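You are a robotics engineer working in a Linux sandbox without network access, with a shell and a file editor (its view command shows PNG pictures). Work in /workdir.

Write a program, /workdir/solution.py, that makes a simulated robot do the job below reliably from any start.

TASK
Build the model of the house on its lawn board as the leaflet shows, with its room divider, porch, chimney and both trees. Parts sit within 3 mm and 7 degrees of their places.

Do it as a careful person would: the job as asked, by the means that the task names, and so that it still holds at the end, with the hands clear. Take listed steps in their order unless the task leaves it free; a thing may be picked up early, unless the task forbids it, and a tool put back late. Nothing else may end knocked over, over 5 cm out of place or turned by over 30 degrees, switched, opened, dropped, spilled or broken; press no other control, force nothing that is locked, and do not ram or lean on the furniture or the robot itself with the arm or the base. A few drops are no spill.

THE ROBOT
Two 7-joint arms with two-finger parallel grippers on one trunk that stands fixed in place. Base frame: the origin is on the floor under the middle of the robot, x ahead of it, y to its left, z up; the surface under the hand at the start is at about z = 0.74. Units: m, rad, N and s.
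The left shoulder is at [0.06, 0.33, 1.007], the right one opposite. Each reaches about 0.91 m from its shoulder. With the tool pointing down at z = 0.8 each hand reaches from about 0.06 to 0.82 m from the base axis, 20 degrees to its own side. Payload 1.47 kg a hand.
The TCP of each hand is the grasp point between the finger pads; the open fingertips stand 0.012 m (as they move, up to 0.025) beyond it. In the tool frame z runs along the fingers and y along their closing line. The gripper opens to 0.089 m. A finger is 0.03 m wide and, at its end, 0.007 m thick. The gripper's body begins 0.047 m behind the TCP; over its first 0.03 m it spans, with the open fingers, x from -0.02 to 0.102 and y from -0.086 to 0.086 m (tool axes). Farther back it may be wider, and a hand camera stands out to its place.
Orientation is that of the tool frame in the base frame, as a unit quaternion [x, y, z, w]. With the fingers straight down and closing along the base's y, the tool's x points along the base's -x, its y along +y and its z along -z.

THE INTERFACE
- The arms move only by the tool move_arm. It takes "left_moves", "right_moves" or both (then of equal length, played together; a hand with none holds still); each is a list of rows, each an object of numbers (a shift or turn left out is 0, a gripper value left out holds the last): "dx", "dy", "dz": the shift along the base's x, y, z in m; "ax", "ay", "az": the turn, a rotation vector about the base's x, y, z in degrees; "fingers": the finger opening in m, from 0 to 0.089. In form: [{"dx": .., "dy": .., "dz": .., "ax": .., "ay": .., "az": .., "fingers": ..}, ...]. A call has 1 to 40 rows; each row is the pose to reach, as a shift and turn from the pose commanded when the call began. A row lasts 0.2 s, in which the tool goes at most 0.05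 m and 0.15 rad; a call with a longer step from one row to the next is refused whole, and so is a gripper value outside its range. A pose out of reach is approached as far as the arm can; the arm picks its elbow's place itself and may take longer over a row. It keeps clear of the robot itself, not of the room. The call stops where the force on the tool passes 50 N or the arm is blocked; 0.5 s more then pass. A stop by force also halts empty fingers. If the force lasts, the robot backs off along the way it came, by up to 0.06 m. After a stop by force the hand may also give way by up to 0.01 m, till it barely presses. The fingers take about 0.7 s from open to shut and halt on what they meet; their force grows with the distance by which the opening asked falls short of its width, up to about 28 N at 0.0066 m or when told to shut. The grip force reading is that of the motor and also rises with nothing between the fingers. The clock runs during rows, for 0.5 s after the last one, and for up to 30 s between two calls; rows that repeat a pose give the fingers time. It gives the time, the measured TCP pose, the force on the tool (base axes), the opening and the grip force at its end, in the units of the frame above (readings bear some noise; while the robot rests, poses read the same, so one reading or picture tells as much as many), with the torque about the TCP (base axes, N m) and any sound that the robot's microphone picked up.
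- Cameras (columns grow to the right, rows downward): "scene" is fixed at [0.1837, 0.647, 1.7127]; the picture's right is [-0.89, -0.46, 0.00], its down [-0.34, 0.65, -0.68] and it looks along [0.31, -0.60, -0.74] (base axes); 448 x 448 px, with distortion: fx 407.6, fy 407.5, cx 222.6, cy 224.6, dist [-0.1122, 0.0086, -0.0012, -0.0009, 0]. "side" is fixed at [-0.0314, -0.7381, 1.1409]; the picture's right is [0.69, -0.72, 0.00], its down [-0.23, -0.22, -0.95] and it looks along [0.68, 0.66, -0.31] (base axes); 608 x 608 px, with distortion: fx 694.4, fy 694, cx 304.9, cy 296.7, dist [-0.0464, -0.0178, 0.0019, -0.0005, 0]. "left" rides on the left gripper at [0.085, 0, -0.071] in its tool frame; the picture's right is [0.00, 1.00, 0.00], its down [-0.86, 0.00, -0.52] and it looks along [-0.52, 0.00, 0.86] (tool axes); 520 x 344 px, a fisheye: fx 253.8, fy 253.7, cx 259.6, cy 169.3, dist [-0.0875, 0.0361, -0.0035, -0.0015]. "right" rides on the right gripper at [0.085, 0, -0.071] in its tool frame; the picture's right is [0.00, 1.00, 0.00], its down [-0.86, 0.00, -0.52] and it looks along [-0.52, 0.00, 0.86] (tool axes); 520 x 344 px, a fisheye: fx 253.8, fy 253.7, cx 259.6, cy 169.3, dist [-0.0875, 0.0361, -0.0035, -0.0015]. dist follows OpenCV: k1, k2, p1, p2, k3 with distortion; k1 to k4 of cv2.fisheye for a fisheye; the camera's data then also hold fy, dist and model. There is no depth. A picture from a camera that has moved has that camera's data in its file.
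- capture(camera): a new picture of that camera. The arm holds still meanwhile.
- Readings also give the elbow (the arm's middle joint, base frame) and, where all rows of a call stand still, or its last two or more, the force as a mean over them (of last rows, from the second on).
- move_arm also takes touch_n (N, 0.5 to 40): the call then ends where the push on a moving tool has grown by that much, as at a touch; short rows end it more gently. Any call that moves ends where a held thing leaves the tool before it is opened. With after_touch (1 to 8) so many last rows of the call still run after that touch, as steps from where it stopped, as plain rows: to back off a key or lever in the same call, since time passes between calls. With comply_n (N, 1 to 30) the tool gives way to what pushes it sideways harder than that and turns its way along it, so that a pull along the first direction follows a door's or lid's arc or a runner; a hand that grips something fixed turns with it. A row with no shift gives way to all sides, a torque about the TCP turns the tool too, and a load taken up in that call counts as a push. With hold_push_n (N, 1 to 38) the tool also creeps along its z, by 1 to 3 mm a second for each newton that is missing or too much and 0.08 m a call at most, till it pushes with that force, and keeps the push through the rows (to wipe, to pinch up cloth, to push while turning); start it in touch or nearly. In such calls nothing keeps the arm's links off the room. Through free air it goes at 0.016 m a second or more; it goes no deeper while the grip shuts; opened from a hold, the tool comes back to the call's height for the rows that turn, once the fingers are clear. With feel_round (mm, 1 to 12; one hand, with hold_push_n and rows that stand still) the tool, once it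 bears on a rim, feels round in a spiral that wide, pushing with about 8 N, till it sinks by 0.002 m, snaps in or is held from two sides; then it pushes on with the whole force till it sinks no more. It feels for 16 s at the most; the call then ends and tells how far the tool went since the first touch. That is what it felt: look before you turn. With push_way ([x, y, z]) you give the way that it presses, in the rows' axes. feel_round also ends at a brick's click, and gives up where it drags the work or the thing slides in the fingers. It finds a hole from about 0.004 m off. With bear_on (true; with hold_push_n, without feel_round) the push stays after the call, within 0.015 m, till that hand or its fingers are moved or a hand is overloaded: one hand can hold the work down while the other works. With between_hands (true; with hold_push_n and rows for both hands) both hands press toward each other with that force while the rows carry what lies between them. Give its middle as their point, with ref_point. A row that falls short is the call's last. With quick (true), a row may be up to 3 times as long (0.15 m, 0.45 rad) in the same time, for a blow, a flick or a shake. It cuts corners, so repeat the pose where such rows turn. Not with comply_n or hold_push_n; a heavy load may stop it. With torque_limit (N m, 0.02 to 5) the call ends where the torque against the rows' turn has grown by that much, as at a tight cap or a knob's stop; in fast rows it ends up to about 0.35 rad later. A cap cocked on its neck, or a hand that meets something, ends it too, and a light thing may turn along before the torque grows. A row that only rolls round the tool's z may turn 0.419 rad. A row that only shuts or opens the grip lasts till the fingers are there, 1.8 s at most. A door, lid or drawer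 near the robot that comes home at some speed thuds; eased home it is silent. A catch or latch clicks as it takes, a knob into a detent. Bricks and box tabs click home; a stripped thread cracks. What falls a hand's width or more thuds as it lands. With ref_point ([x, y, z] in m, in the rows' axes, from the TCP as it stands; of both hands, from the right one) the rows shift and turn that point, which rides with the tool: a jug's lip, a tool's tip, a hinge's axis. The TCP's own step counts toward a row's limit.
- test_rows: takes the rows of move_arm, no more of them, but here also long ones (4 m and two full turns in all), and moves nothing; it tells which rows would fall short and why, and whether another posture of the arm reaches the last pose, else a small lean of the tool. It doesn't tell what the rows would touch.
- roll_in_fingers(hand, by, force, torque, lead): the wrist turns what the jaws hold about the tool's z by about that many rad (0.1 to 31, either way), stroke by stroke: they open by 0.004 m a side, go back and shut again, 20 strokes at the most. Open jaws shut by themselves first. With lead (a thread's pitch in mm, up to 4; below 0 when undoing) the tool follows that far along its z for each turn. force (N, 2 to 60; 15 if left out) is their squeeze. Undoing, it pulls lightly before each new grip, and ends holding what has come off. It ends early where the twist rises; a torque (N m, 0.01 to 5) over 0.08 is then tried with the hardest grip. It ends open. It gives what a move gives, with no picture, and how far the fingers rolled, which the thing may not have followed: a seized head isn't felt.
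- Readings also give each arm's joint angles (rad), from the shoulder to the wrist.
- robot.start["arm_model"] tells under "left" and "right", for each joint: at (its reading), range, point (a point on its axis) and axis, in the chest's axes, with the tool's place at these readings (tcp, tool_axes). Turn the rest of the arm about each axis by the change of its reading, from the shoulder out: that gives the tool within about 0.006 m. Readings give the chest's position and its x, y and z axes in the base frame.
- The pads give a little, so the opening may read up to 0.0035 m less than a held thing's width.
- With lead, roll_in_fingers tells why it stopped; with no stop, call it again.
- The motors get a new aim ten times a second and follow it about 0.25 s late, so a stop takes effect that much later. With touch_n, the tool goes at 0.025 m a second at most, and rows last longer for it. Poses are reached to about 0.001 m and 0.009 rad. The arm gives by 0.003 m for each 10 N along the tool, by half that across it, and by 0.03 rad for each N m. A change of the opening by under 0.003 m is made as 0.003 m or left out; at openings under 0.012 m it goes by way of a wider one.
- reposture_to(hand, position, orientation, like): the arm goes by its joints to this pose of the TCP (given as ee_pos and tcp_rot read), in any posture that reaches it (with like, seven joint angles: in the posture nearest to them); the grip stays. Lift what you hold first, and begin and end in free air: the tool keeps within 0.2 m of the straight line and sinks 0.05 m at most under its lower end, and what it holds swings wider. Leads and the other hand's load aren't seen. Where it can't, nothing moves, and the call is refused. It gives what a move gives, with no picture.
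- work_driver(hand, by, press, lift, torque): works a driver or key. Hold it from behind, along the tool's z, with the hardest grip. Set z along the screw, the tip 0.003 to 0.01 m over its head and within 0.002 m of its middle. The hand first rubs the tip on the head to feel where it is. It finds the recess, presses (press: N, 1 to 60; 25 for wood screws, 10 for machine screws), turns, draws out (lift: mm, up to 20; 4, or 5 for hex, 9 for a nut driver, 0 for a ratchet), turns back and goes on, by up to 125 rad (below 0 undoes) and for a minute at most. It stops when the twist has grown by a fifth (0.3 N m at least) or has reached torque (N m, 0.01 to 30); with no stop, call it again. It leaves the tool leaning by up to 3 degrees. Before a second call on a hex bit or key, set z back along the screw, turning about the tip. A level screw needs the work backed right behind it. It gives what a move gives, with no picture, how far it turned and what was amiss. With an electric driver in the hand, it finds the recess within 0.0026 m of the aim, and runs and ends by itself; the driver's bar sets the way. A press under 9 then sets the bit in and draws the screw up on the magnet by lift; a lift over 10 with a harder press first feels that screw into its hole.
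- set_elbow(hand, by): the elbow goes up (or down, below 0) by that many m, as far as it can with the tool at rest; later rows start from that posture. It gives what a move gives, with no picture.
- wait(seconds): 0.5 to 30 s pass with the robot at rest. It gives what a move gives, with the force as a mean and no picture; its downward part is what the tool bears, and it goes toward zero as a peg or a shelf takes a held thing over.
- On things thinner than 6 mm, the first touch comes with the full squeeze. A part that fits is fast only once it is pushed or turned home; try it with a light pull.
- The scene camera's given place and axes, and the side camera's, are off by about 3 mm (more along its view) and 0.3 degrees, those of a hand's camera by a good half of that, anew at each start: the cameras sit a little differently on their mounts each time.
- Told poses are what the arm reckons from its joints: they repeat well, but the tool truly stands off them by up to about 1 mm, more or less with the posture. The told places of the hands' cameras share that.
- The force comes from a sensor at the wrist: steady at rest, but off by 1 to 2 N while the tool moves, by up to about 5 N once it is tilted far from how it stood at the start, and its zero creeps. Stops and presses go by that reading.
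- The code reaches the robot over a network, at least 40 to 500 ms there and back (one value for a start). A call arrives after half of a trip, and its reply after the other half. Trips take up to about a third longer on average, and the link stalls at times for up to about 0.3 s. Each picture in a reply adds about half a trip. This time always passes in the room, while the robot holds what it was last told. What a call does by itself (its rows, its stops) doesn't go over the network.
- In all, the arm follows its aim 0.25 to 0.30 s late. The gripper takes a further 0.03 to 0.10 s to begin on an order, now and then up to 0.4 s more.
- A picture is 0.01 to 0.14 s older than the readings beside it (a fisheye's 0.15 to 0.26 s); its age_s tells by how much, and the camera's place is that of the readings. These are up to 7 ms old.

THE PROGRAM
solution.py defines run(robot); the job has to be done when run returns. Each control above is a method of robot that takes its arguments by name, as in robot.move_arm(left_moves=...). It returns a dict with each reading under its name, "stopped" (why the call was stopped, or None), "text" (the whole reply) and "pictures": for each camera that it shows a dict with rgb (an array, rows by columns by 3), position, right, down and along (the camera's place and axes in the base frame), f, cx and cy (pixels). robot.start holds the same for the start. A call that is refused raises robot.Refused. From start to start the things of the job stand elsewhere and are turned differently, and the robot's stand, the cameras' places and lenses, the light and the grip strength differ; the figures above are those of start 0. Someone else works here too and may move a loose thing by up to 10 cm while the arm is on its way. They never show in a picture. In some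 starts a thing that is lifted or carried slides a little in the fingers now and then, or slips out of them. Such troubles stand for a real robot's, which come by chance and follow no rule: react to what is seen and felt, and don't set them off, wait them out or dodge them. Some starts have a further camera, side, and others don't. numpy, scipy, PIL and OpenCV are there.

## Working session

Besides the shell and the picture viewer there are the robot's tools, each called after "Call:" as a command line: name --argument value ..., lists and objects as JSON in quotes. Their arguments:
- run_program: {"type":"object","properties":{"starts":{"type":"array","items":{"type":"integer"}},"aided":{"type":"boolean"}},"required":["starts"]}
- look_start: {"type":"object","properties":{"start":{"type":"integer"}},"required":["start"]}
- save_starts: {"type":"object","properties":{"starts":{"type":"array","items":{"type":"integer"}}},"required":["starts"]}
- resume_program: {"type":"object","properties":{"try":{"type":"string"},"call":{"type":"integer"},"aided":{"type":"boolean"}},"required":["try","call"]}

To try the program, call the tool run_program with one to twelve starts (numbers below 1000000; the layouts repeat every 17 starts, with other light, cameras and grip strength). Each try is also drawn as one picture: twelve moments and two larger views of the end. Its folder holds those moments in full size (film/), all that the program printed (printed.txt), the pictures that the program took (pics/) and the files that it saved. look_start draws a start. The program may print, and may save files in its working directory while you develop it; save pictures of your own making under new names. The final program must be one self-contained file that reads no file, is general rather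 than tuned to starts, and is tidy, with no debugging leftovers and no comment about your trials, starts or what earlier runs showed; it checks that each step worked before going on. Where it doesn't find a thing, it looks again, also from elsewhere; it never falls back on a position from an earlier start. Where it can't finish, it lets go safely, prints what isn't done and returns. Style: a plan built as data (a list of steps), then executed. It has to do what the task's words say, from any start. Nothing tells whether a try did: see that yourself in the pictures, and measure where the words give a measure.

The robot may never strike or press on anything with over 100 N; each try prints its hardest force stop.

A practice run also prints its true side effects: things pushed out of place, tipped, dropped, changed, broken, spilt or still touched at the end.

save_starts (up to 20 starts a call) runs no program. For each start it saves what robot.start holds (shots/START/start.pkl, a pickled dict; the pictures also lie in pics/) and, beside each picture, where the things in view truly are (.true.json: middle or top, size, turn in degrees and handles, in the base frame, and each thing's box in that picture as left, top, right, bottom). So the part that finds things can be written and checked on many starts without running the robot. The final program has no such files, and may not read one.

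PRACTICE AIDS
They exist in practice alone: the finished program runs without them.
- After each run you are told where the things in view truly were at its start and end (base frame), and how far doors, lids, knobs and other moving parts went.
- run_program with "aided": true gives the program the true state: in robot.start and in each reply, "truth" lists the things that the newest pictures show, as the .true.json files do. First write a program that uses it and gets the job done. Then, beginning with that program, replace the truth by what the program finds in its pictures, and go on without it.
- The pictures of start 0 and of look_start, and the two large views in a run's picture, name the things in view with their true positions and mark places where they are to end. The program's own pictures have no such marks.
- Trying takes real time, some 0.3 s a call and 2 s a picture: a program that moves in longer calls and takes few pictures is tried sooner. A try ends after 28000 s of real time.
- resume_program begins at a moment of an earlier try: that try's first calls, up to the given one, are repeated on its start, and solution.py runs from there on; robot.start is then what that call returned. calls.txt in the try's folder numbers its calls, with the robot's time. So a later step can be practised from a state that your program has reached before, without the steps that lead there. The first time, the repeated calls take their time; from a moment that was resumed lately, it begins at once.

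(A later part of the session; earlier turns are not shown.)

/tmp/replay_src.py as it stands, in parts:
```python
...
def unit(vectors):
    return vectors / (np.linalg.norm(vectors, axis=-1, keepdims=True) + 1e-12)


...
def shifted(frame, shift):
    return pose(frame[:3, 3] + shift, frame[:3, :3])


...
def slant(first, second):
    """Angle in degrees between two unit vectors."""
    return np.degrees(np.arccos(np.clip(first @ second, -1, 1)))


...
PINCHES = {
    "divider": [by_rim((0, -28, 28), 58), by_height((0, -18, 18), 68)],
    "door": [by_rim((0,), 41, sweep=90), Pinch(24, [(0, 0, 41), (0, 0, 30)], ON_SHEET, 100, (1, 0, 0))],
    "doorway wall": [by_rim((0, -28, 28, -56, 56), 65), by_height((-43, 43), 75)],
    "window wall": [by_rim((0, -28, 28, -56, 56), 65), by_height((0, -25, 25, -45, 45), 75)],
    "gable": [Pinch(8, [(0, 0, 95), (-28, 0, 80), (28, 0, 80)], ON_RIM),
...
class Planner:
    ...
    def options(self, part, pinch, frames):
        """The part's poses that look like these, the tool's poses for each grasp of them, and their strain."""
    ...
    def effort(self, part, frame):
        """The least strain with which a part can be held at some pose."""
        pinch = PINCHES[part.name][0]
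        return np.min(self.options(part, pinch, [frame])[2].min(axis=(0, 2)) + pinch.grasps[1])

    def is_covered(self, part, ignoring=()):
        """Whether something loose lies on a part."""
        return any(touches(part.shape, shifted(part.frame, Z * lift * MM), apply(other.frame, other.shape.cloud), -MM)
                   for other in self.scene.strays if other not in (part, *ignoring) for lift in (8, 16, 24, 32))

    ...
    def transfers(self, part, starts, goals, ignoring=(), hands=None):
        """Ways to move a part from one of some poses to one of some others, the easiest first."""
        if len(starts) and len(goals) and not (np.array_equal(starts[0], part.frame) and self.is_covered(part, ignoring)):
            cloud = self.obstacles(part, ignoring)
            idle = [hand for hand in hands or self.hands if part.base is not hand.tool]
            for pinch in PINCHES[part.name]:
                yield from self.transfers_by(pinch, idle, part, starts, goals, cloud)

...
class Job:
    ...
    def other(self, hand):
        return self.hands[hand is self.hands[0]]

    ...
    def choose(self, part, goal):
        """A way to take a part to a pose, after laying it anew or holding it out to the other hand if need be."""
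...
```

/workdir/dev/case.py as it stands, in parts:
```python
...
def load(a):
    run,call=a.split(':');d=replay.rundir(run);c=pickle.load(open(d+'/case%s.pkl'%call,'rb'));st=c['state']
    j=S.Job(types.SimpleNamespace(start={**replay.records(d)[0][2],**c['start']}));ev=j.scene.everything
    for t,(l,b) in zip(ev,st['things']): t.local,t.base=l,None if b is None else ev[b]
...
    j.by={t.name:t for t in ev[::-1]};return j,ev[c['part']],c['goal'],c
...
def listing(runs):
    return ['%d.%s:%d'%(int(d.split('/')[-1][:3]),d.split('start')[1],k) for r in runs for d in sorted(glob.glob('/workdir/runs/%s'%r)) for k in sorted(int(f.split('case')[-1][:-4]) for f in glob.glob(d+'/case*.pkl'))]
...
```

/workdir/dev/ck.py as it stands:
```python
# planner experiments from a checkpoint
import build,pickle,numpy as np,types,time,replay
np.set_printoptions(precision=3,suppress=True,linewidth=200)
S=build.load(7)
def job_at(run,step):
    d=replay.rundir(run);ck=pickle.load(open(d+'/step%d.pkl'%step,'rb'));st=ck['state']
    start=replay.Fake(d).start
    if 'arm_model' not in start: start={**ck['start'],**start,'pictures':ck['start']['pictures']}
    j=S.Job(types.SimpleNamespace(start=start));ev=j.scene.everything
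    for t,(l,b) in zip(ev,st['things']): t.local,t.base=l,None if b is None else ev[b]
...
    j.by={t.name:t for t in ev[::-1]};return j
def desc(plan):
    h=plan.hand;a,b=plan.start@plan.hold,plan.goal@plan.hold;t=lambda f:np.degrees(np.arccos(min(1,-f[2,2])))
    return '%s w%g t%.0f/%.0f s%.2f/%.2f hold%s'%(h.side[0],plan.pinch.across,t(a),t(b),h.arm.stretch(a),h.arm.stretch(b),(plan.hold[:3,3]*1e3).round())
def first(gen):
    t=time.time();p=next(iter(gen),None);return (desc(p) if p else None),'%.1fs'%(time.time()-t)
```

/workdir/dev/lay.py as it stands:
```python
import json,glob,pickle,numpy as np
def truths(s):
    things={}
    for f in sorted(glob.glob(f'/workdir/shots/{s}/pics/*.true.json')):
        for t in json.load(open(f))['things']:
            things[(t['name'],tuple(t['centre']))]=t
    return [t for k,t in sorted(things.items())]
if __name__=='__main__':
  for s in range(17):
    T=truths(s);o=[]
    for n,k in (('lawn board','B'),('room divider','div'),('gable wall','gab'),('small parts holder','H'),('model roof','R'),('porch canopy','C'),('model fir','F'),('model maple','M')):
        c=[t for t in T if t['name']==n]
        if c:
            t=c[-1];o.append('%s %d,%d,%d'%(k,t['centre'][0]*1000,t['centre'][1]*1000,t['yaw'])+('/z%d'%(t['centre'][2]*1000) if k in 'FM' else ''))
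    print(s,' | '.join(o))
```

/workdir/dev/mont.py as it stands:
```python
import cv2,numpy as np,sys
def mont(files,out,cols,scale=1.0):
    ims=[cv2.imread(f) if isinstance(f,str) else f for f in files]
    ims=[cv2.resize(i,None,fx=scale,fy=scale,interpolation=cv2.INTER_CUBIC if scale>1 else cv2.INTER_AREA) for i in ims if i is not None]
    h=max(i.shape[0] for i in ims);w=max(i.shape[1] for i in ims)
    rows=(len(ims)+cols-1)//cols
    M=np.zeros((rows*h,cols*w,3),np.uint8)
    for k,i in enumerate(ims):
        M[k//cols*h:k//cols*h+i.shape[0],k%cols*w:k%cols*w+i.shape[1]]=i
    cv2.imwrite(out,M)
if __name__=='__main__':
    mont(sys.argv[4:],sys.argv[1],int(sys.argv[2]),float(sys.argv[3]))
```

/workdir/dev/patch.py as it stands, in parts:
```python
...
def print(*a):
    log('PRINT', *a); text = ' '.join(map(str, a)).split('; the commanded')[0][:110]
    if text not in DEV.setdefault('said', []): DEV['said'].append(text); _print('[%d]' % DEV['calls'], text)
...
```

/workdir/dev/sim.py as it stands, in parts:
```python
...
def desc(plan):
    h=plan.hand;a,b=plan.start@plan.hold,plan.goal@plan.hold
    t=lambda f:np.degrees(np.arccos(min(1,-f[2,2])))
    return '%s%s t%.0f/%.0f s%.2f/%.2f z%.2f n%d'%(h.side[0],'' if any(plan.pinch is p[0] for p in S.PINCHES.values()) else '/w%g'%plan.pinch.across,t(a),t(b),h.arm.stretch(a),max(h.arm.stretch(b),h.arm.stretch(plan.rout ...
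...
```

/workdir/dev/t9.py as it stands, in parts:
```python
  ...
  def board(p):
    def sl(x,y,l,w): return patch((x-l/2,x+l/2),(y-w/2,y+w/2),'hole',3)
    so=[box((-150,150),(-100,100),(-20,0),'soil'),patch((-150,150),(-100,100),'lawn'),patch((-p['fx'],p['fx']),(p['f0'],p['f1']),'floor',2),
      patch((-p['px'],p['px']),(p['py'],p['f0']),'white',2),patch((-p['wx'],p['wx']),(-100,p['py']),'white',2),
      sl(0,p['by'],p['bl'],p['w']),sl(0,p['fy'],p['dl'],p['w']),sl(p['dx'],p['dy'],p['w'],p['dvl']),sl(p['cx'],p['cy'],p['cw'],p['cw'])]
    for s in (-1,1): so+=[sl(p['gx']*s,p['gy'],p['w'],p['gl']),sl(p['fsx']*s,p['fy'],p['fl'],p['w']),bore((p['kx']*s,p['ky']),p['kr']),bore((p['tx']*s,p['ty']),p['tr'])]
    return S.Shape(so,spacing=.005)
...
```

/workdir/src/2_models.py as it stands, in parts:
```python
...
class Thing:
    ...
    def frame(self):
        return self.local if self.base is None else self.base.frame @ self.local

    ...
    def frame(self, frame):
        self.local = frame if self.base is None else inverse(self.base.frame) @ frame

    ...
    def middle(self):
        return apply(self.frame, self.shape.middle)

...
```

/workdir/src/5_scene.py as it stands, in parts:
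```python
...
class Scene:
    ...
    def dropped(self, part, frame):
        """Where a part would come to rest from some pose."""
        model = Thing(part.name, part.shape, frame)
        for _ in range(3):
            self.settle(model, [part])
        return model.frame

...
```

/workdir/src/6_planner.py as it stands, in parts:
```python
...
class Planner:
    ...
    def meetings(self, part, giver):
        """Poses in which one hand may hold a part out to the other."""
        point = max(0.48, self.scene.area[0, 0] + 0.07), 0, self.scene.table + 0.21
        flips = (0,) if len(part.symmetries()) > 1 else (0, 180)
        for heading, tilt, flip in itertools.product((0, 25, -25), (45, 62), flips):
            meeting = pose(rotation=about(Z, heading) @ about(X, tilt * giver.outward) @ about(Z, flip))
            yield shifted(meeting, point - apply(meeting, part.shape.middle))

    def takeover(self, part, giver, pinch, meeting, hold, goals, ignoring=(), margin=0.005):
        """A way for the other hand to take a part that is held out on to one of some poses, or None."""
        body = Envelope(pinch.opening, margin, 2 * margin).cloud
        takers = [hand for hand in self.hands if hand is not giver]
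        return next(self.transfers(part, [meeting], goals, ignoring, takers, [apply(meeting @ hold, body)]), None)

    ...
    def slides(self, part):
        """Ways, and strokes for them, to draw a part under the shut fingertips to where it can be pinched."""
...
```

```bash
cd /workdir/dev; ls; cat patch.py mk.py case.py build.py ed.py
```

```text
b1.py
b2.py
b3.py
bench.py
build.py
cal.pkl
cal_board.pkl
case.py
ck.py
ed.py
ex1.py
ex2.py
ex3.py
ex4.py
ex5.py
ex6.py
ex7.py
exlib.py
feats.py
finds.py
firs.pkl
g1.py
g2.py
g3.py
g4.py
g5.py
geo.py
grab.py
kin.py
lay.py
mk.py
mont.py
patch.py
poses.pkl
post.py
replay.py
rot.py
s1.py
show.py
sights.py
sim.py
simall.sh
slides.py
summ.py
t1.py
t10.py
t11.py
t12.py
t13.py
t2.py
t3.py
t4.py
t5.py
t6.py
t7.py
t8.py
t9.py
vis.py
x.py
# ---- development aids: log, record, checkpoints
import pickle, time, os, base64, traceback
np.set_printoptions(precision=1, suppress=True, linewidth=250)
DEV = dict(calls=0, t=0.0, truth=[], log=None, job=None, hook=None)
TRUE = {'board': 'lawn board', 'divider': 'room divider', 'gable': 'gable wall', 'door': 'model door', 'column': 'porch column', 'fir': 'model fir', 'maple': 'model maple', 'chimney': 'model chimney', 'canopy': 'porch canopy', 'roof': 'model roof', 'holder': 'small parts holder', 'rack': 'wall holder'}
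def log(*a):
    DEV['log'].write('%4d %5.0f ' % (DEV['calls'], DEV['t']) + ' '.join(map(str, a)) + '\n'); DEV['log'].flush()
_print = print
def print(*a):
    log('PRINT', *a); text = ' '.join(map(str, a)).split('; the commanded')[0][:110]
    if text not in DEV.setdefault('said', []): DEV['said'].append(text); _print('[%d]' % DEV['calls'], text)
def vec(a, b):
    return np.r_[(b[:3, 3] - a[:3, 3]) / MM, np.degrees(turn_vector(b[:3, :3] @ a[:3, :3].T))]
def truth(thing):
    c = [t for t in DEV['truth'] if t['name'] == TRUE.get(thing.name, thing.name)]
    if not c or (thing.base or thing).local is None: return ''
    t = min(c, key=lambda t: np.linalg.norm(t['centre'] - thing.middle))
    return 'true%s t%s' % ((thing.middle - t['centre']) / MM, t['tilt'])
class Recorder:
    def __init__(s, robot):
        s.r, s.start, s.Refused = robot, robot.start, robot.Refused
        s.f = None if vars(robot).get('fake') else open('rec.pkl', 'wb')
        s.save('start', {}, robot.start)
    def save(s, name, k, rep):
        if s.f:
            rep = dict(rep); rep['pictures'] = {c: {a: b for a, b in p.items() if a != 'rgb'} for c, p in (rep.get('pictures') or {}).items()}
            pickle.dump((name, k, rep), s.f); s.f.flush()
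    def __getattr__(s, name):
        def call(**k):
            DEV['calls'] += 1
            if DEV['t'] - DEV.setdefault('t1', DEV['t']) > globals().get('CAP', 1500): raise SystemExit('dev time cap')
            try: rep = getattr(s.r, name)(**k)
            except s.Refused as e:
                s.save(name, k, {'refused': str(e)}); log('REFUSED', name, e); raise
            s.save(name, k, rep); DEV['t'] = rep.get('time_s', DEV['t']); DEV['last'] = rep
            if name == 'capture': DEV['truth'] = rep.get('truth', [])
            extra = [l for l in rep['text'].split('\n') if l and not l.startswith(('time_s', 'left_', 'right_', 'chest', 'truth')) and 'joints allow' not in l]
            if name != 'capture' and extra and extra != ['every row is in reach']: log('   text', name, ' / '.join(extra)[:260])
            return rep
        return call
def wrap(cls, name):
    def deco(f):
        old = getattr(cls, name); setattr(cls, name, lambda *a, **k: f(old, *a, **k))
    return deco
@wrap(Hand, 'move')
def _(old, h, *c, **k):
    a = h.frame
    try: return old(h, *c, **k)
    finally:
        r = DEV['last']
        log('  move', h.side[0], 'by', vec(a, c[-1])[:3], 'err', vec(c[-1], h.frame), 'F', r.get(h.side + '_wrist_force'), 'w%.1f' % (h.width / MM), k.get('touch', ''))
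@wrap(Hand, 'grip')
def _(old, h, o):
    old(h, o); log('  grip', h.side[0], o, 'w%.1f' % (h.width / MM), 'F', DEV['last'][h.side + '_wrist_force'])
@wrap(Hand, 'reposture')
def _(old, h, g, q):
    old(h, g, q); log('  repo', h.side[0], g[:3, 3] / MM, 'err', vec(g, h.frame), 'like', q, 'got', np.array(DEV['last'][h.side + '_joint angles']))
@wrap(Hand, 'calibrate')
def _(old, h, v):
    old(h, v); log('calib', h.side, vec(np.eye(4), h.correction), h.grey)
@wrap(Job, 'look')
def _(old, j, h, *a, **k):
    v = old(j, h, *a, **k); v.truth, v.call, v.side, v.hands = DEV['truth'], DEV['calls'], h.side, [(e.frame, e.width) for e in j.hands]; return v
_fit = fit
def fit(freedoms, views, things, **k):
    before = [f.members[0].frame for f in freedoms]
    counts = _fit(freedoms, views, things, **k)
    out = []
    if DEV.get('quiet'): return counts
    for f, b in zip(freedoms, before):
        m = f.members[0]
        if isinstance(m, Thing):
            out.append('%s %s %s c%.2f %s' % (m.name, vec(b, m.frame), sum(counts[t] for t in f.members), colour_match(f.members, views, things)[0], truth(m)))
        else: out.append('cam %s' % vec(b, m.frame))
    if things and not (len(freedoms) == 1 and freedoms[0].members[0].base): log('  fit', [v.call for v in views], ' | '.join(out))
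    if DEV['hook']: DEV['hook'](freedoms, views, things, counts)
    return counts
@wrap(Scene, 'locate')
def _(old, s, root, views, *a):
    ev = s.everything; t = time.time(); before = root.local; DEV['quiet'] = True; DEV['weighs'] = []
    rec = dict(part=ev.index(root), table=s.table, bounds=s.bounds, things=[(t.local, ev.index(t.base) if t.base in ev else None) if t.base is None or t.base in ev else (None, None) for t in ev],
               views=[dict(call=v.call, side=v.side, frame=v.frame, grey=v.grey, focal=v.focal, centre=v.centre, distortion=v.distortion, hands=v.hands, truth=v.truth) for v in views])
    try: r = old(s, root, views, *a)
    finally: DEV['quiet'] = False
    rec['old'] = root.local if r else None
    with open(DEV.get('casedir', '') + 'finds.pkl', 'ab') as f: pickle.dump(rec, f)
    keep, DEV['truth'] = DEV['truth'], [t for v in views for t in v.truth]
    log(' locate', root.name, '%d views' % len(views), r, *((root.middle / MM, 'tilt %.0f' % slant(root.frame[:3, 2], Z), truth(root), 'NEW' if before is None else vec(before, root.frame)) if r else ()), DEV['weighs'], '%.1fs' % (time.time() - t))
    DEV['truth'] = keep; return r
@wrap(Scene, 'weigh')
def _(old, s, root, views):
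    r = old(s, root, views); DEV.get('weighs', []).append('%d/%.2f' % r); return r
@wrap(Job, 'take')
def _(old, j, part, plan):
    h = plan.hand; a, b = plan.start @ plan.hold, plan.goal @ plan.hold
    log('TAKE', part.name, h.side, 'tilt %.0f/%.0f stretch %.2f/%.2f' % (slant(a[:3, 2], -Z), slant(b[:3, 2], -Z), h.arm.stretch(a), h.arm.stretch(b)), 'hold', plan.hold[:3, 3] / MM, 'to', plan.goal[:3, 3] / MM)
    DEV['grasp'] = (None,)
    return old(j, part, plan)
@wrap(Job, 'sight')
def _(old, j, hands, part, base, *a, **k):
    r = old(j, hands, part, base, *a, **k)
    if base: rel = inverse(base.frame) @ part.frame; log(' sight', '%.2f' % r, part.name, 'on', base.name, rel[:3, 3] / MM, 'lean', np.degrees(rel[:2, 2]), 'yaw %.1f' % np.degrees(np.arctan2(rel[1, 0], rel[0, 0])), truth(part))
    return r
@wrap(Scene, 'track')
def _(old, s, part, base, views, *a, **k):
    ev = s.everything; held = part.base.name == 'tool'
    if held and DEV.get('grasp', (None,))[0] is not part: DEV['grasp'] = (part, part.local)
    if not held: DEV['grasp'] = (None,)
    rec = dict(part=ev.index(part), base=ev.index(base) if base else None, table=s.table, tool=part.base.frame if held else None, grasp=DEV['grasp'][-1], truth=DEV['truth'],
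               things=[(t.local, ev.index(t.base) if t.base in ev else None) for t in ev],
               views=[dict(call=v.call, side=v.side, frame=v.frame, grey=v.grey, focal=v.focal, centre=v.centre, distortion=v.distortion, hands=v.hands) for v in views])
    with open(DEV.get('sightfile', 'sights.pkl'), 'ab') as f: pickle.dump(rec, f)
    r = old(s, part, base, views, *a, **k)
    c = [t for t in DEV['truth'] if t['name'] == TRUE.get(part.name, part.name)]
    if held and c:
        t = min(c, key=lambda t: np.linalg.norm(t['centre'] - part.middle)); g = DEV['grasp'][1]
        log('  inhand', part.name, 'true', (apply(inverse(part.base.frame), np.array(t['centre'])) - apply(g, part.shape.middle)) / MM,
            'est', (apply(part.local, part.shape.middle) - apply(g, part.shape.middle)) / MM, vec(g, part.local)[3:], 'tilt', t['tilt'], '%.0f' % slant((part.base.frame @ g)[:3, 2], Z))
    return r
def state(j):
    ev = j.scene.everything
    return dict(things=[(t.local, ev.index(t.base) if t.base in ev else None) for t in ev], table=j.scene.table, area=j.scene.area, bounds=j.scene.bounds, pulls=j.pulls,
                built=[(ev.index(p), s.__dict__) for p, s in j.built.items()], hands=[(h.mount, h.correction, h.grey) for h in j.hands])
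def restore(j, st):
    ev = j.scene.everything
    for t, (l, b) in zip(ev, st['things']): t.local, t.base = l, None if b is None else ev[b]
    j.scene.table, j.scene.area, j.pulls = st['table'], st['area'], st['pulls']
    j.scene.bounds = st.get('bounds', j.scene.bounds)
    j.built = {ev[i]: Seat(**s) for i, s in st['built']}
    for h, v in zip(j.hands, st['hands']): h.mount, h.correction, h.grey = v
DEPTH = [0]
for _name in {step[0] for step in PLAN}:
    @wrap(Job, _name)
    def _(old, j, *a, _name=_name):
        if not DEPTH[0]:
            DEV['job'] = j; k = DEV['step'] = DEV.get('step', -1) + 1
            if DEV.get('resume'): restore(j, DEV.pop('resume'))
            log('STEP', k, _name, *a[:1], j.scene.area.ravel() / MM if k == 1 else '', 'real %.0f cpu %.0f' % (time.time() - DEV['t0'], time.process_time()))
            if k and DEV.get('save'): pickle.dump(dict(state=state(j), step=k, call=DEV['calls'], start=DEV['start']), open('step%d.pkl' % k, 'wb'))
        DEPTH[0] += 1
        try: return old(j, *a)
        finally: DEPTH[0] -= 1
DROPPED = set()
@wrap(Job, 'carry')
def _(old, j, hand, part, goal, route=None):
    if 'DROP' in globals() and route and part not in DROPPED and (part.name.split()[0] in DROP[1] or DROP[1] == 'all'):
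        DROPPED.add(part); rng = DEV.setdefault('rng', np.random.default_rng(int(abs(DEV['seed']) * 1e6)))
        if rng.random() < DROP[0]:
            old(j, hand, part, goal, route[:max(1, int(len(route) * rng.uniform(0.15, 0.9)))])
            hand.read(hand.robot.move_arm(**hand.rows([shifted(hand.frame, k * 0.004 * unit(route[-1][:3, 3] - route[0][:3, 3])) for k in range(1, 7)], fingers=min(hand.pinch.width + 0.005, WIDE_OPEN))))
            hand.shift(0.03 * Z); hand.grip(0)
            raise Trouble('FORCED DROP')
    return old(j, hand, part, goal, route)
@wrap(Job, 'build')
def _(old, j, name, seat):
    try: old(j, name, seat)
    except Trouble as e:
        if 'DROP' not in globals(): raise
        print('SKIPPED', e); part = next(part for part in j.scene.parts if part.name == name and part not in j.built); j.built[part] = seat
_run = run
def run(robot):
    DEV['log'] = open(vars(robot).get('logfile', 'log.txt'), 'w'); DEV['t0'] = time.time(); DEV['save'] = not vars(robot).get('fake')
    r = Recorder(robot); DEV['seed'] = sum(r.start['left_ee_pos']) + np.mean(r.start['pictures']['left']['rgb'])
    if 'RESUME' in globals():
        ck = pickle.loads(base64.b64decode(RESUME)); DEV['resume'], DEV['step'], DEV['calls'] = ck['state'], ck['step'] - 1, ck['call']
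        del PLAN[:ck['step']]
        now = r.wait(seconds=0.5); r.start = {**ck['start'], **{k: v for k, v in now.items() if k != 'pictures'}}
    DEV['start'] = {'arm_model': r.start['arm_model'], 'pictures': {h: {**r.start['pictures'][h], 'rgb': np.zeros((2, 2, 3))} for h in HANDS}}
    if 'LAST' in globals(): del PLAN[LAST + 1 - (DEV.get('step', -1) + 1):]
    try: _run(r)
    except SystemExit as e: print(e)
    except Exception:
        log(traceback.format_exc()); print('CRASH', traceback.format_exc().strip().split('\n')[-1])
    log('END real %.0f cpu %.0f' % (time.time() - DEV['t0'], time.process_time()))
@wrap(Job, 'choose')
def _(old, j, part, goal):
    if part.base is None:
        c = [t for t in DEV['truth'] if t['name'] == TRUE.get(part.name, part.name)]
        pickle.dump(dict(state=state(j), part=j.scene.everything.index(part), goal=goal, start=DEV['start'], truth=c), open(DEV.get('casedir', '') + 'case%d.pkl' % DEV['calls'], 'wb'))
    return old(j, part, goal)
@wrap(Job, 'withdraw')
def _(old, j):
    import sys
    if sys.exc_info()[1] is not None and not isinstance(sys.exc_info()[1], Trouble): log(traceback.format_exc()); print('CRASH', traceback.format_exc().strip().split('\n')[-3][:100])
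    return old(j)
@wrap(Job, 'slide')
def _(old, j, part):
    log('SLIDE', part.name); return old(j, part)
@wrap(Hand, 'rub')
def _(old, h, way, force):
    a = h.frame; old(h, way, force); log('  rub', way / MM, vec(a, h.frame)[:3])
@wrap(Job, 'hand_over')
def _(old, j, part, *a):
    log('HANDOVER', part.name); return old(j, part, *a)
@wrap(Job, 'set_aside')
def _(old, j, hand, part):
    log('SET ASIDE', part.name); return old(j, hand, part)
# mk.py [last=N] [resume=run/stepK.pkl] : solution.py with the development aids
import build,sys,base64,pickle
o=dict(a.split('=') for a in sys.argv[1:]);s=build.source(9,['/workdir/dev/patch.py']+([o['extra']] if 'extra' in o else []))
if 'last' in o: s+='\nLAST=%s\n'%o['last']
if 'drop' in o: s+='\nDROP=(%s,%r)\nCAP=3000\n'%tuple(o['drop'].split(':'))
if 'resume' in o:
    b=open(o['resume'],'rb').read();s+='\nRESUME=%r\n'%base64.b64encode(b);print('call',pickle.loads(b)['call'])
open('/workdir/solution.py','w').write(s)
# cases of loose parts saved by choose()
import build,pickle,glob,sys,types,time,numpy as np,cv2,replay,os
from ck import S,desc,first
from mont import mont
def load(a):
    run,call=a.split(':');d=replay.rundir(run);c=pickle.load(open(d+'/case%s.pkl'%call,'rb'));st=c['state']
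    j=S.Job(types.SimpleNamespace(start={**replay.records(d)[0][2],**c['start']}));ev=j.scene.everything
    for t,(l,b) in zip(ev,st['things']): t.local,t.base=l,None if b is None else ev[b]
    j.scene.table,j.scene.area,j.pulls=st['table'],st['area'],st['pulls'];j.built={ev[i]:S.Seat(**s) for i,s in st['built']}
    j.by={t.name:t for t in ev[::-1]};return j,ev[c['part']],c['goal'],c
def picture(a,part,size=300):
    run,call=a.split(':');d=replay.rundir(run);R=replay.records(d);caps=[k for k,r in enumerate(R) if r[0]=='capture']
    pics=sorted((p for p in glob.glob(d+'/pics/*.png') if not os.path.basename(p).startswith('000_')),key=lambda p:int(os.path.basename(p).split('_')[0]))[-len(caps):]
    best=None
    for k,p in [(k,p) for k,p in zip(caps,pics) if k<=int(call)][-4:]:
        pic=dict(R[k][2]['pictures'][R[k][1]['camera']]);pic['rgb']=cv2.imread(p)[...,::-1];v=S.View(pic,np.eye(4));px=v.project(part.middle)
        sc=np.linalg.norm(part.middle-v.origin)*(1+np.linalg.norm(px-v.centre)/150)
        if best is None or sc<best[0]: best=sc,v,px
    _,v,px=best;r=int(max(45,(part.shape.radius+.05)*254/np.linalg.norm(part.middle-v.origin)))
    im=cv2.getRectSubPix(np.clip(255*(v.image[...,::-1]/255)**.7,0,255).astype(np.uint8),(2*r,2*r),tuple(map(float,px)));s=size/(2*r);im=cv2.resize(im,(size,size),interpolation=cv2.INTER_CUBIC)
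    for q in v.project(S.apply(part.frame,part.shape.hull[::max(1,len(part.shape.hull)//16)])): cv2.circle(im,tuple(((q-px+r)*s).astype(int)),2,(0,255,255),-1)
    im=im[::-1,::-1].copy();cv2.putText(im,a+' '+part.name,(3,14),0,.5,(0,0,255),1);return im
def listing(runs):
    return ['%d.%s:%d'%(int(d.split('/')[-1][:3]),d.split('start')[1],k) for r in runs for d in sorted(glob.glob('/workdir/runs/%s'%r)) for k in sorted(int(f.split('case')[-1][:-4]) for f in glob.glob(d+'/case*.pkl'))]
if __name__=='__main__':
    ims=[]
    for a in sys.argv[1:]:
        j,part,goal,c=load(a);ims.append(picture(a,part));t=min(c['truth'],key=lambda t:np.linalg.norm(t['centre']-part.middle),default=None)
        print(a,part.name,(part.middle*1e3).round(),'tilt %.0f'%S.slant(part.frame[:3,2],S.Z),'true',t and ((part.middle-t['centre'])*1e3).round(),t and t['tilt'])
    mont(ims,'/workdir/view/a.png',5)
import glob,sys
def source(upto=9,extra=()):
    return ''.join(open(f).read() for f in sorted(glob.glob('/workdir/src/[0-9]_*.py')) if int(f.split('/')[-1][0])<=upto)+''.join('\n\n'+open(f).read() for f in extra)
def load(upto=9):
    import types
    m=types.ModuleType('sol');sys.modules['sol']=m
    open('/tmp/sol_%d.py'%upto,'w').write(source(upto))
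    exec(compile(source(upto),'/tmp/sol_%d.py'%upto,'exec'),m.__dict__);return m
if __name__=='__main__':
    open('/workdir/solution.py','w').write(source(9,sys.argv[1:]))
def sub(f,a,b,n=1):
    f='/workdir/'+f;s=open(f).read(); assert s.count(a)>=1,(f,a); open(f,'w').write(s.replace(a,b,n))
def between(f,a,b,new):
    f='/workdir/'+f;s=open(f).read(); i=s.index(a); j=s.index(b,i) if b else len(s); open(f,'w').write(s[:i]+new+s[j:])
G,M,V,A,S,P,J=['src/%s.py'%n for n in ('1_geometry','2_models','3_vision','4_arms','5_scene','6_planner','7_job')]
```

```bash
cd /workdir/dev; cat sim.py simall.sh ck.py; cat replay.py | head -60
```

```text
# planner-only dry run on the true layouts
import build,pickle,numpy as np,time,sys,types
from lay import truths
np.set_printoptions(precision=3,suppress=True,linewidth=200)
S=build.load(7)
NAMES={'lawn board':'board','room divider':'divider','model fir':'fir','model maple':'maple','porch canopy':'canopy','model roof':'roof','small parts holder':'holder'}
BOARD={1:(0.68,0.05),9:(0.68,-0.05)}
def setup(s):
    job=S.Job(types.SimpleNamespace(start=pickle.load(open(f'../shots/{s}/start.pkl','rb'))));sc=job.scene
    by={t.name:t for t in sc.loose}
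    if s in BOARD: by['board'].frame=S.pose((*BOARD[s],.76),S.about(S.Z,-90))
    for t in truths(s):
        k=NAMES.get(t['name'])
        if not k: continue
        sh=S.SHAPES[k];R=S.about(S.Z,t['yaw']+(90 if k=='canopy' else -90 if k=='fir' else 0))
        if t['tilt']>45: R=R@S.about(S.Y,101)
        f=S.pose(np.array(t['centre'])-R@sh.middle,R)
        if k=='divider': by['rack'].frame=f@S.pose((0,.088,.008))
        elif k=='fir':
            z=by[k].resting(R,.74+(.01 if t['centre'][2]>.762 else 0))[2,3];f[2,3]=z;by[k].frame=f
        else: by[k].frame=f
    fp=sc.cloud()[:,:2];job.scene.area=np.array([fp.min(0),fp.max(0)])+[[0,-.14],[0,.14]]
    return job
def desc(plan):
    h=plan.hand;a,b=plan.start@plan.hold,plan.goal@plan.hold
    t=lambda f:np.degrees(np.arccos(min(1,-f[2,2])))
    return '%s%s t%.0f/%.0f s%.2f/%.2f z%.2f n%d'%(h.side[0],'' if any(plan.pinch is p[0] for p in S.PINCHES.values()) else '/w%g'%plan.pinch.across,t(a),t(b),h.arm.stretch(a),max(h.arm.stretch(b),h.arm.stretch(plan.route[-1])),plan.route[0][2,3],len(plan.route))
if __name__=='__main__':
  for s in map(int,sys.argv[1:]):
    job=setup(s);out=[]
    def bring(part,plan,base,seat): out.append(part.name+' '+desc(plan));part.base=base;part.frame=plan.goal
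    def take(part,plan): job.plan=plan
    def lay(hand,part,goal): out.append('PARK '+part.name+' '+desc(job.plan)+str(goal[:2,3]));part.frame=goal
    job.bring,job.take,job.carry,job.lay_down,job.recover=bring,take,lambda *p:None,lay,lambda:None
    job.release=lambda *a:None;job.sight=lambda *a:None;job.rest=job.fly=lambda *a:None
    S.ATTEMPTS=1
    for h in job.hands:
        def shift(way,h=h,**k):
            out.append('PULL %.2f %s'%(np.linalg.norm(way),desc(job.plan)));st=job.cur;st.frame=S.shifted(st.frame,way-.005*S.unit(way));raise StopIteration
        def move(*a,**k): out.append('HANDOVER')
        h.shift,h.move=shift,move
    for a,*args in S.PLAN[1:-1]:
        t0=time.time()
        try:
            if a=='draw_near':
                job.cur=job.scene.stands[args[0]]
            if a=='push_back':
                st=job.scene.stands[args[0]];_,p=job.pulls.pop(args[0],(0,np.zeros(3)))
                if np.linalg.norm(p)>.03: st.frame=S.shifted(st.frame,-p)
            elif a!='inspect': getattr(job,a)(*args)
        except StopIteration: pass
        except S.Trouble as e: out.append('FAIL %s %s'%(args[0],e))
        if time.time()-t0>5: out[-1]+=' (%.0fs)'%(time.time()-t0)
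    out=[o for o in out if 'PARK' in o or 'PULL' in o or 'FAIL' in o or 'HAND' in o or o.startswith(('fir','window')) or o.endswith('s)') or '/0.98' in o or '/0.99' in o]
    print(s,' | '.join(out),flush=True)
cd /workdir/dev; (timeout 570 python3 sim.py 0 1 2 3 4 5 6 7 8 > /tmp/a.txt 2>&1 &  timeout 570 python3 sim.py 9 10 11 12 13 14 15 16 > /tmp/b.txt 2>&1; wait); cat /tmp/a.txt /tmp/b.txt | sed 's/ z[0-9.]* n[0-9]*//g; s/doorway wall/dw/; s/window wall/ww/; s/column/col/g; s/s0\./s./g; s/\/0\./\/./g'
# planner experiments from a checkpoint
import build,pickle,numpy as np,types,time,replay
np.set_printoptions(precision=3,suppress=True,linewidth=200)
S=build.load(7)
def job_at(run,step):
    d=replay.rundir(run);ck=pickle.load(open(d+'/step%d.pkl'%step,'rb'));st=ck['state']
    start=replay.Fake(d).start
    if 'arm_model' not in start: start={**ck['start'],**start,'pictures':ck['start']['pictures']}
    j=S.Job(types.SimpleNamespace(start=start));ev=j.scene.everything
    for t,(l,b) in zip(ev,st['things']): t.local,t.base=l,None if b is None else ev[b]
    j.scene.table,j.scene.area,j.pulls=st['table'],st['area'],st['pulls'];j.built={ev[i]:S.Seat(**s) for i,s in st['built']}
    j.by={t.name:t for t in ev[::-1]};return j
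def desc(plan):
    h=plan.hand;a,b=plan.start@plan.hold,plan.goal@plan.hold;t=lambda f:np.degrees(np.arccos(min(1,-f[2,2])))
    return '%s w%g t%.0f/%.0f s%.2f/%.2f hold%s'%(h.side[0],plan.pinch.across,t(a),t(b),h.arm.stretch(a),h.arm.stretch(b),(plan.hold[:3,3]*1e3).round())
def first(gen):
    t=time.time();p=next(iter(gen),None);return (desc(p) if p else None),'%.1fs'%(time.time()-t)
# replay.py RUN [show=call,call] [own=1] [upto=call]: replays a try offline; overlays of the fits at those calls go to view/a.png
import build,sys,pickle,glob,cv2,numpy as np,types,os,re
from mont import mont
class Refused(Exception): pass
class End(BaseException): pass
def records(run):
    f=open(run+'/rec.pkl','rb');out=[]
    while True:
        try: out.append(pickle.load(f))
        except Exception: return out
def rundir(a): return sorted(glob.glob('/workdir/runs/%03d_start%s'%(int(a.split('.')[0]),a.split('.')[1] if '.' in a else '*')))[0]
class Fake:
    def __init__(s,run,upto=10**9):
        s.fake=1;s.logfile='/tmp/replay.txt';s.Refused=Refused;s.run=run;s.rec=records(run);s.k=0;s.upto=upto
        s.pics=sorted(p for p in glob.glob(run+'/pics/*.png') if not os.path.basename(p).startswith('000_'));s.pics.sort(key=lambda p:int(os.path.basename(p).split('_')[0]))
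        n=sum(r[0]=='capture' for r in s.rec);s.pics=s.pics[len(s.pics)-n:];s.start=s.rec[0][2]
        for c,p in s.start['pictures'].items():
            im=cv2.imread(f'{run}/pics/000_{c}.png');p['rgb']=np.zeros((2,2,3)) if im is None else im[...,::-1]
    def __getattr__(s,name):
        def call(**k):
            while True:
                s.k+=1
                if s.k>=len(s.rec) or s.S.DEV['calls']>s.upto: raise End()
                n,_,rep=s.rec[s.k]
                if n==name: break
                if n=='capture' and name=='move_arm':
                    s.k-=1;s.S.DEV['calls']-=1;return s.last
                if n=='capture': print('diverged at',s.S.DEV['calls'],name,n);raise End()
                s.S.DEV['calls']+=1
            if 'refused' in rep: raise Refused(rep['refused'])
            if name=='capture': rep['pictures'][k['camera']]['rgb']=cv2.imread(s.pics.pop(0))[...,::-1]
            elif name!='test_rows': s.last=rep
            return rep
        return call
def draw(S,v,group,things,focus,size=520,reach=3,pad=25):
    im=np.clip(255*(v.image[...,::-1]/255)**.7,0,255).astype(np.uint8);pts=[]
    for t in group:
        P,W,o,w,d=S.find_edges(v,t,[*group,*things],reach)
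        if len(P): pts.append((v.project(P),w))
    a=v.project(S.apply(focus.frame,focus.shape.hull));lo=np.clip(a.min(0)-pad,0,[480,300]).astype(int);hi=np.maximum(np.minimum(a.max(0)+pad,[520,344]).astype(int),lo+40)
    im=im[lo[1]:hi[1],lo[0]:hi[0]];sc=size/max(im.shape[:2]);im=cv2.resize(im,None,fx=sc,fy=sc,interpolation=cv2.INTER_CUBIC)
    for a,w in pts:
        for p,k in zip(a,w): cv2.circle(im,tuple(np.round(((p-lo+.5)*sc-.5)*16).astype(int)),14,(0,255,255) if k>.15 else (255,0,255),-1,cv2.LINE_AA,4)
    im=im[::-1,::-1].copy();cv2.putText(im,'%d %s'%(v.call,focus.name),(3,14),0,.5,(0,0,255),1);return im
def load(run,own=False):
    old=open(run+'/solution.py').read()
    src=old if own else build.source(9,['/workdir/dev/patch.py'])+'\n'+'\n'.join(re.findall(r'^(?:LAST|RESUME|DROP|CAP)=.*$',old,re.M))
    open('/tmp/replay_src.py','w').write(src);S=types.ModuleType('sol');sys.modules['sol']=S;exec(compile(src,'/tmp/replay_src.py','exec'),S.__dict__);return S
def play(run,own=False,upto=10**9,hook=None):
    S=load(run,own);r=Fake(run,upto);r.S=S;S.DEV['sightfile']=os.environ.get('SIGHTS','/tmp/sights.pkl')
    if hook: S.DEV['hook']=lambda *a:hook(S,*a)
    try: S.run(r)
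    except End: pass
    return S
if __name__=='__main__':
    o=dict(a.split('=') for a in sys.argv[2:]);show=[int(x) for x in o.get('show','').split(',') if x];ims={}
    def hook(S,fr,views,things,counts):
        for v in views:
            if v.call in show and things and (fr[0].members[0].name==o.get('name',fr[0].members[0].name)): ims[v.call]=draw(S,v,list(counts),things,fr[0].members[0],int(o.get('size',400)),pad=int(o.get('pad',25)))
    play(rundir(sys.argv[1]),'own' in o,int(o.get('upto',max(show)+1 if show else 10**9)),hook)
```

```bash
cd /workdir/dev; cat > pl.py <<'EOF'
# planner-only dry run on saved cases: python3 pl.py k/n pattern | cases...
import sys,time,numpy as np,traceback
from case import load,listing,S,desc
def dry(a,verbose=False):
    job,part,goal,c=load(a);out=[];sc=job.scene
    sc.bounds=c['state'].get('bounds',np.array([sc.area[0]-[.05,.2],sc.area[1]+[.1,.2]]))
    def take(p,plan): job.plan=plan;job.planner.tried.append((p,plan.hand,plan.hold))
    def lay(hand,p,g): out.append('LAY %s %s tilt%.0f'%(p.name,desc(job.plan),S.slant(g[:3,2],S.Z)));p.base=None;p.frame=g
    def bring(p,plan,base,seat): out.append('BRING %s %s'%(p.name,desc(plan)));p.base=base;p.frame=plan.goal
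    def slide(p):
        for way,st in job.planner.slides(p):
            out.append('SLIDE %s'%(way*1e3).round());p.frame=sc.dropped(p,S.shifted(p.frame,way-.008*S.unit(way)));return
        out.append('NOSLIDE');raise StopIteration
    def hand_over(p,plan,g):
        out.append('HAND '+desc(plan));return job.planner.takeover(p,plan.hand,plan.pinch,plan.goal,plan.hold,[g])
    job.take,job.lay_down,job.bring,job.slide,job.hand_over,job.carry=take,lay,bring,slide,hand_over,lambda *a:None
    t=time.time()
    for k in range(3):
        try:
            job.bring(part,job.choose(part,goal),job.board,None);break
        except S.Trouble as e:
            if 'no way' not in str(e): out.append('T:%s'%e)
        except StopIteration: break
    return part,out,time.time()-t
if __name__=='__main__':
    if '/' in sys.argv[1]:
        k,n=map(int,sys.argv[1].split('/'));cases=listing(sys.argv[2:])[k::n]
    else: cases=sys.argv[1:]
    for a in cases:
        try:
            part,out,t=dry(a)
            if len(out)>1 or t>3 or not out[0].startswith('BRING') or '/' not in sys.argv[1]: print(a,part.name,'%.0fs'%t,' | '.join(out),flush=True)
        except Exception: print(a,traceback.format_exc(),flush=True)
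EOF
export OMP_NUM_THREADS=1 OPENBLAS_NUM_THREADS=1; (timeout 550 python3 pl.py 14.14:61 14.14:86 14.16:272 14.13:213 14.13:298 14.2:144 > /tmp/a.txt 2>&1 & timeout 550 python3 pl.py 14.8:212 14.8:235 14.7:46 14.9:62 14.9:470 14.10:769 > /tmp/b.txt 2>&1; wait); cat /tmp/a.txt /tmp/b.txt
```

```text
14.14:61 divider 3s NOSLIDE
14.14:86 door 4s SLIDE [-0. 30.  0.] | LAY door r w52 t0/0 s0.82/0.77 hold[-22.  -7.  26.] tilt90 | BRING door l w8 t40/50 s0.80/0.89 hold[-21.   0.  59.]
14.16:272 gable 11s SLIDE [-50.  -0.  -0.] | HAND l w80 t1/45 s0.66/0.56 hold[  0. -13.  -8.] | BRING gable r w8 t45/0 s0.60/0.75 hold[  0.   0. 109.]
14.13:213 gable 18s HAND l w80 t3/45 s0.85/0.56 hold[  0. -15.  -8.] | BRING gable r w8 t45/0 s0.60/0.84 hold[  0.   0. 109.]
14.13:298 gable 7s SLIDE [-0. 30. -0.] | HAND l w80 t1/45 s0.91/0.56 hold[  0. -13.  -9.] | BRING gable r w8 t46/10 s0.53/0.87 hold[  2.   0. 108.]
14.2:144 door 2s LAY door l w52 t1/0 s0.86/0.64 hold[ 7. 22. 26.] tilt90 | BRING door l w24 t40/50 s0.60/0.65 hold[ 0. 26. 47.]
14.8:212 gable 0s NOSLIDE
```

```bash
cd /workdir/dev; export OMP_NUM_THREADS=1 OPENBLAS_NUM_THREADS=1; python3 case.py 14.14:61 14.8:212 14.8:235 14.7:46 14.9:62 14.9:470 14.10:769 14.14:86 14.16:272 14.13:213; cat > x.py <<'EOF'
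import faulthandler,sys
faulthandler.dump_traceback_later(40,exit=True)
from pl import *
print(dry(sys.argv[1]))
EOF
python3 x.py 14.8:235 2>&1 | head -30
```

```text
14.14:61 divider [657. 234. 743.] tilt 89 true [ 2. -1. -1.] 90
14.8:212 gable [760. 212. 744.] tilt 89 true [ 1. -1. -0.] 90
14.8:235 gable [699. 316. 761.] tilt 89 true [ 1.  1. -1.] 90
14.7:46 divider [593. 224. 757.] tilt 87 true [ 2. -0. -1.] 88
14.9:62 divider [506.  62. 743.] tilt 90 true [ 2. -2. -1.] 90
14.9:470 gable [612. 158. 760.] tilt 97 true [ 1. -2. -2.] 90
14.10:769 roof [ 693. -289.  777.] tilt 130 true [13. -3.  6.] 180
14.14:86 door [618. -92. 750.] tilt 90 true [ 1.  0. -2.] 90
14.16:272 gable [643. 181. 763.] tilt 89 true [ 1. -1. -1.] 90
14.13:213 gable [570.  49. 764.] tilt 90 true [ 1.  0. -1.] 90
Timeout (0:00:40)!
Thread 0x00007fd8c936c780 (most recent call first):
  File "/tmp/sol_7.py", line 1247 in <genexpr>
  File "/tmp/sol_7.py", line 1247 in hits
  File "/tmp/sol_7.py", line 1347 in <genexpr>
  File "/tmp/sol_7.py", line 1347 in is_free
  File "/tmp/sol_7.py", line 1359 in transfers_by
  File "/tmp/sol_7.py", line 1333 in transfers
  File "/tmp/sol_7.py", line 1397 in takeover
  File "/tmp/sol_7.py", line 1405 in handovers
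  File "/tmp/sol_7.py", line 1856 in unblock
  File "/tmp/sol_7.py", line 1931 in choose
  File "/workdir/dev/pl.py", line 20 in dry
  File "/workdir/dev/x.py", line 4 in <module>
```

View /workdir/view/a.png

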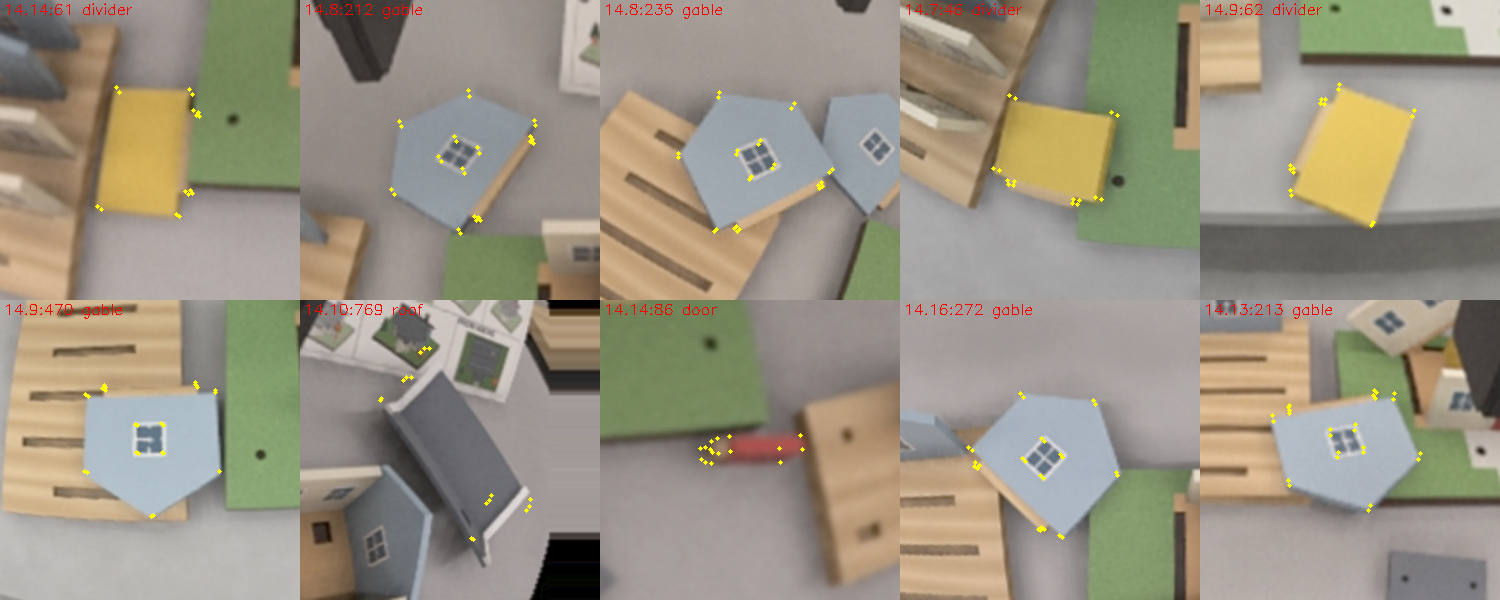

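```bash
cd /workdir/dev; export OMP_NUM_THREADS=1 OPENBLAS_NUM_THREADS=1; cat > x.py <<'EOF'
from pl import *
from ck import first
job,part,goal,c=load('14.8:235');P=job.planner
print(goal[:3,3],job.board.frame[:3,3],P.effort(part,goal),[(p.name,p.middle.round(3)) for p in job.scene.strays],job.scene.area)
print('lift',first(P.transfers(part,[part.frame],[S.shifted(part.frame,.2*S.Z-.1*S.X)])))
for h in job.hands:
    for m in list(P.meetings(part,h))[:3]:
        print(h.side,first(P.transfers(part,[part.frame],[m],(),[h])),first(P.transfers(part,[m],[goal],(),[job.other(h)])))
job,part,goal,c=load('14.8:212');P=job.planner;print(job.scene.area,part.middle,job.board.frame[:3,3])
job,part,goal,c=load('14.14:61');P=job.planner;print(job.scene.area,part.middle,job.board.frame[:3,3])
EOF
timeout 500 python3 x.py
```

```text
[0.604 0.131 0.753] [0.579 0.05  0.761] 0.3957307821670698 [('gable', array([0.76 , 0.212, 0.744])), ('gable', array([0.699, 0.316, 0.761])), ('door', array([ 0.409, -0.103,  0.744])), ('roof', array([ 0.622, -0.23 ,  0.771])), ('canopy', array([ 0.427, -0.05 ,  0.746])), ('maple', array([ 0.481, -0.206,  0.783])), ('fir', array([0.384, 0.068, 0.756]))] [[ 0.363 -0.471]
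 [ 0.709  0.597]]
lift (None, '0.0s')
left (None, '0.0s') ('r w8 t46/10 s0.50/0.91 hold[-30.   0.  93.]', '0.0s')
left (None, '0.0s') ('r w8 t62/10 s0.45/0.91 hold[-30.   0.  93.]', '0.0s')
left (None, '0.0s') ('r w8 t46/10 s0.62/0.91 hold[-30.   0.  93.]', '0.0s')
right (None, '0.0s') ('l w8 t45/0 s0.60/0.79 hold[  0.   0. 109.]', '0.0s')
right (None, '0.0s') ('l w8 t62/0 s0.55/0.79 hold[  0.   0. 109.]', '0.0s')
right (None, '0.0s') ('l w8 t45/0 s0.49/0.79 hold[  0.   0. 109.]', '0.0s')
[[ 0.363 -0.471]
 [ 0.709  0.597]] [0.76  0.212 0.744] [0.579 0.05  0.761]
[[ 0.511 -0.548]
 [ 0.864  0.443]] [0.657 0.234 0.743] [0.732 0.048 0.759]
```

```bash
cd /workdir/dev; export OMP_NUM_THREADS=1 OPENBLAS_NUM_THREADS=1; cat > x.py <<'EOF'
from pl import *
from ck import first
import itertools
job,part,goal,c=load('14.8:235');P=job.planner
ig=[p for p in job.scene.strays if p.name=='gable' and p is not part]
print('lift',first(P.transfers(part,[part.frame],[S.shifted(part.frame,.2*S.Z-.1*S.X)],ig)))
for h in job.hands:
    for m in list(P.meetings(part,h))[:2]:
        t=time.time()
        for plan in itertools.islice(P.transfers(part,[part.frame],[m],ig,[h]),3):
            t1=time.time();r=P.takeover(part,h,plan.pinch,plan.goal,plan.hold,[goal],ig)
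            print(h.side,desc(plan),r and desc(r),'%.1f %.1f'%(t1-t,time.time()-t1));t=time.time()
        print('end %.1f'%(time.time()-t))
EOF
timeout 500 python3 x.py
```

```text
lift (None, '0.0s')
end 0.0
end 0.0
end 0.0
end 0.0
```

```bash
cd /workdir/dev; export OMP_NUM_THREADS=1 OPENBLAS_NUM_THREADS=1; cat > x.py <<'EOF'
from pl import *
from ck import first
import itertools
job,part,goal,c=load('14.8:235');P=job.planner;sc=job.scene
print(P.is_covered(part), [ (np.isfinite(P.options(part,p,[part.frame])[2]).sum()) for p in S.PINCHES['gable']])
t=time.time();way,st=next(P.slides(part));print(way,time.time()-t);part.frame=sc.dropped(part,S.shifted(part.frame,way-.008*S.unit(way)))
ig=()
print('lift',first(P.transfers(part,[part.frame],[S.shifted(part.frame,.2*S.Z-.1*S.X)],ig)))
for h in job.hands:
    for m in list(P.meetings(part,h))[:2]:
        t=time.time()
        for plan in itertools.islice(P.transfers(part,[part.frame],[m],ig,[h]),3):
            t1=time.time();r=P.takeover(part,h,plan.pinch,plan.goal,plan.hold,[goal],ig)
            print(h.side,desc(plan),r and desc(r),'%.1f %.1f'%(t1-t,time.time()-t1),flush=True);t=time.time()
        print('end %.1f'%(time.time()-t))
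EOF
timeout 300 python3 x.py
```

```text
False [np.int64(0), np.int64(0), np.int64(4)]
[-0.003 -0.03  -0.   ] 0.11324858665466309
lift ('l w80 t11/11 s0.89/0.82 hold[  0. -13.  -9.]', '0.0s')
left l w80 t11/45 s0.89/0.56 hold[  0. -13.  -9.] None 0.1 2.7
left l w80 t11/45 s0.89/0.56 hold[ -0. -15.  -9.] None 0.2 2.6
end 0.1
left l w80 t11/28 s0.89/0.61 hold[  0. -13.  -9.] None 0.1 2.8
left l w80 t11/28 s0.89/0.61 hold[  0. -13.  -9.] None 0.0 2.8
left l w80 t11/28 s0.89/0.61 hold[ -0. -15.  -9.] None 0.1 2.7
end 0.0
end 0.0
end 0.0
```

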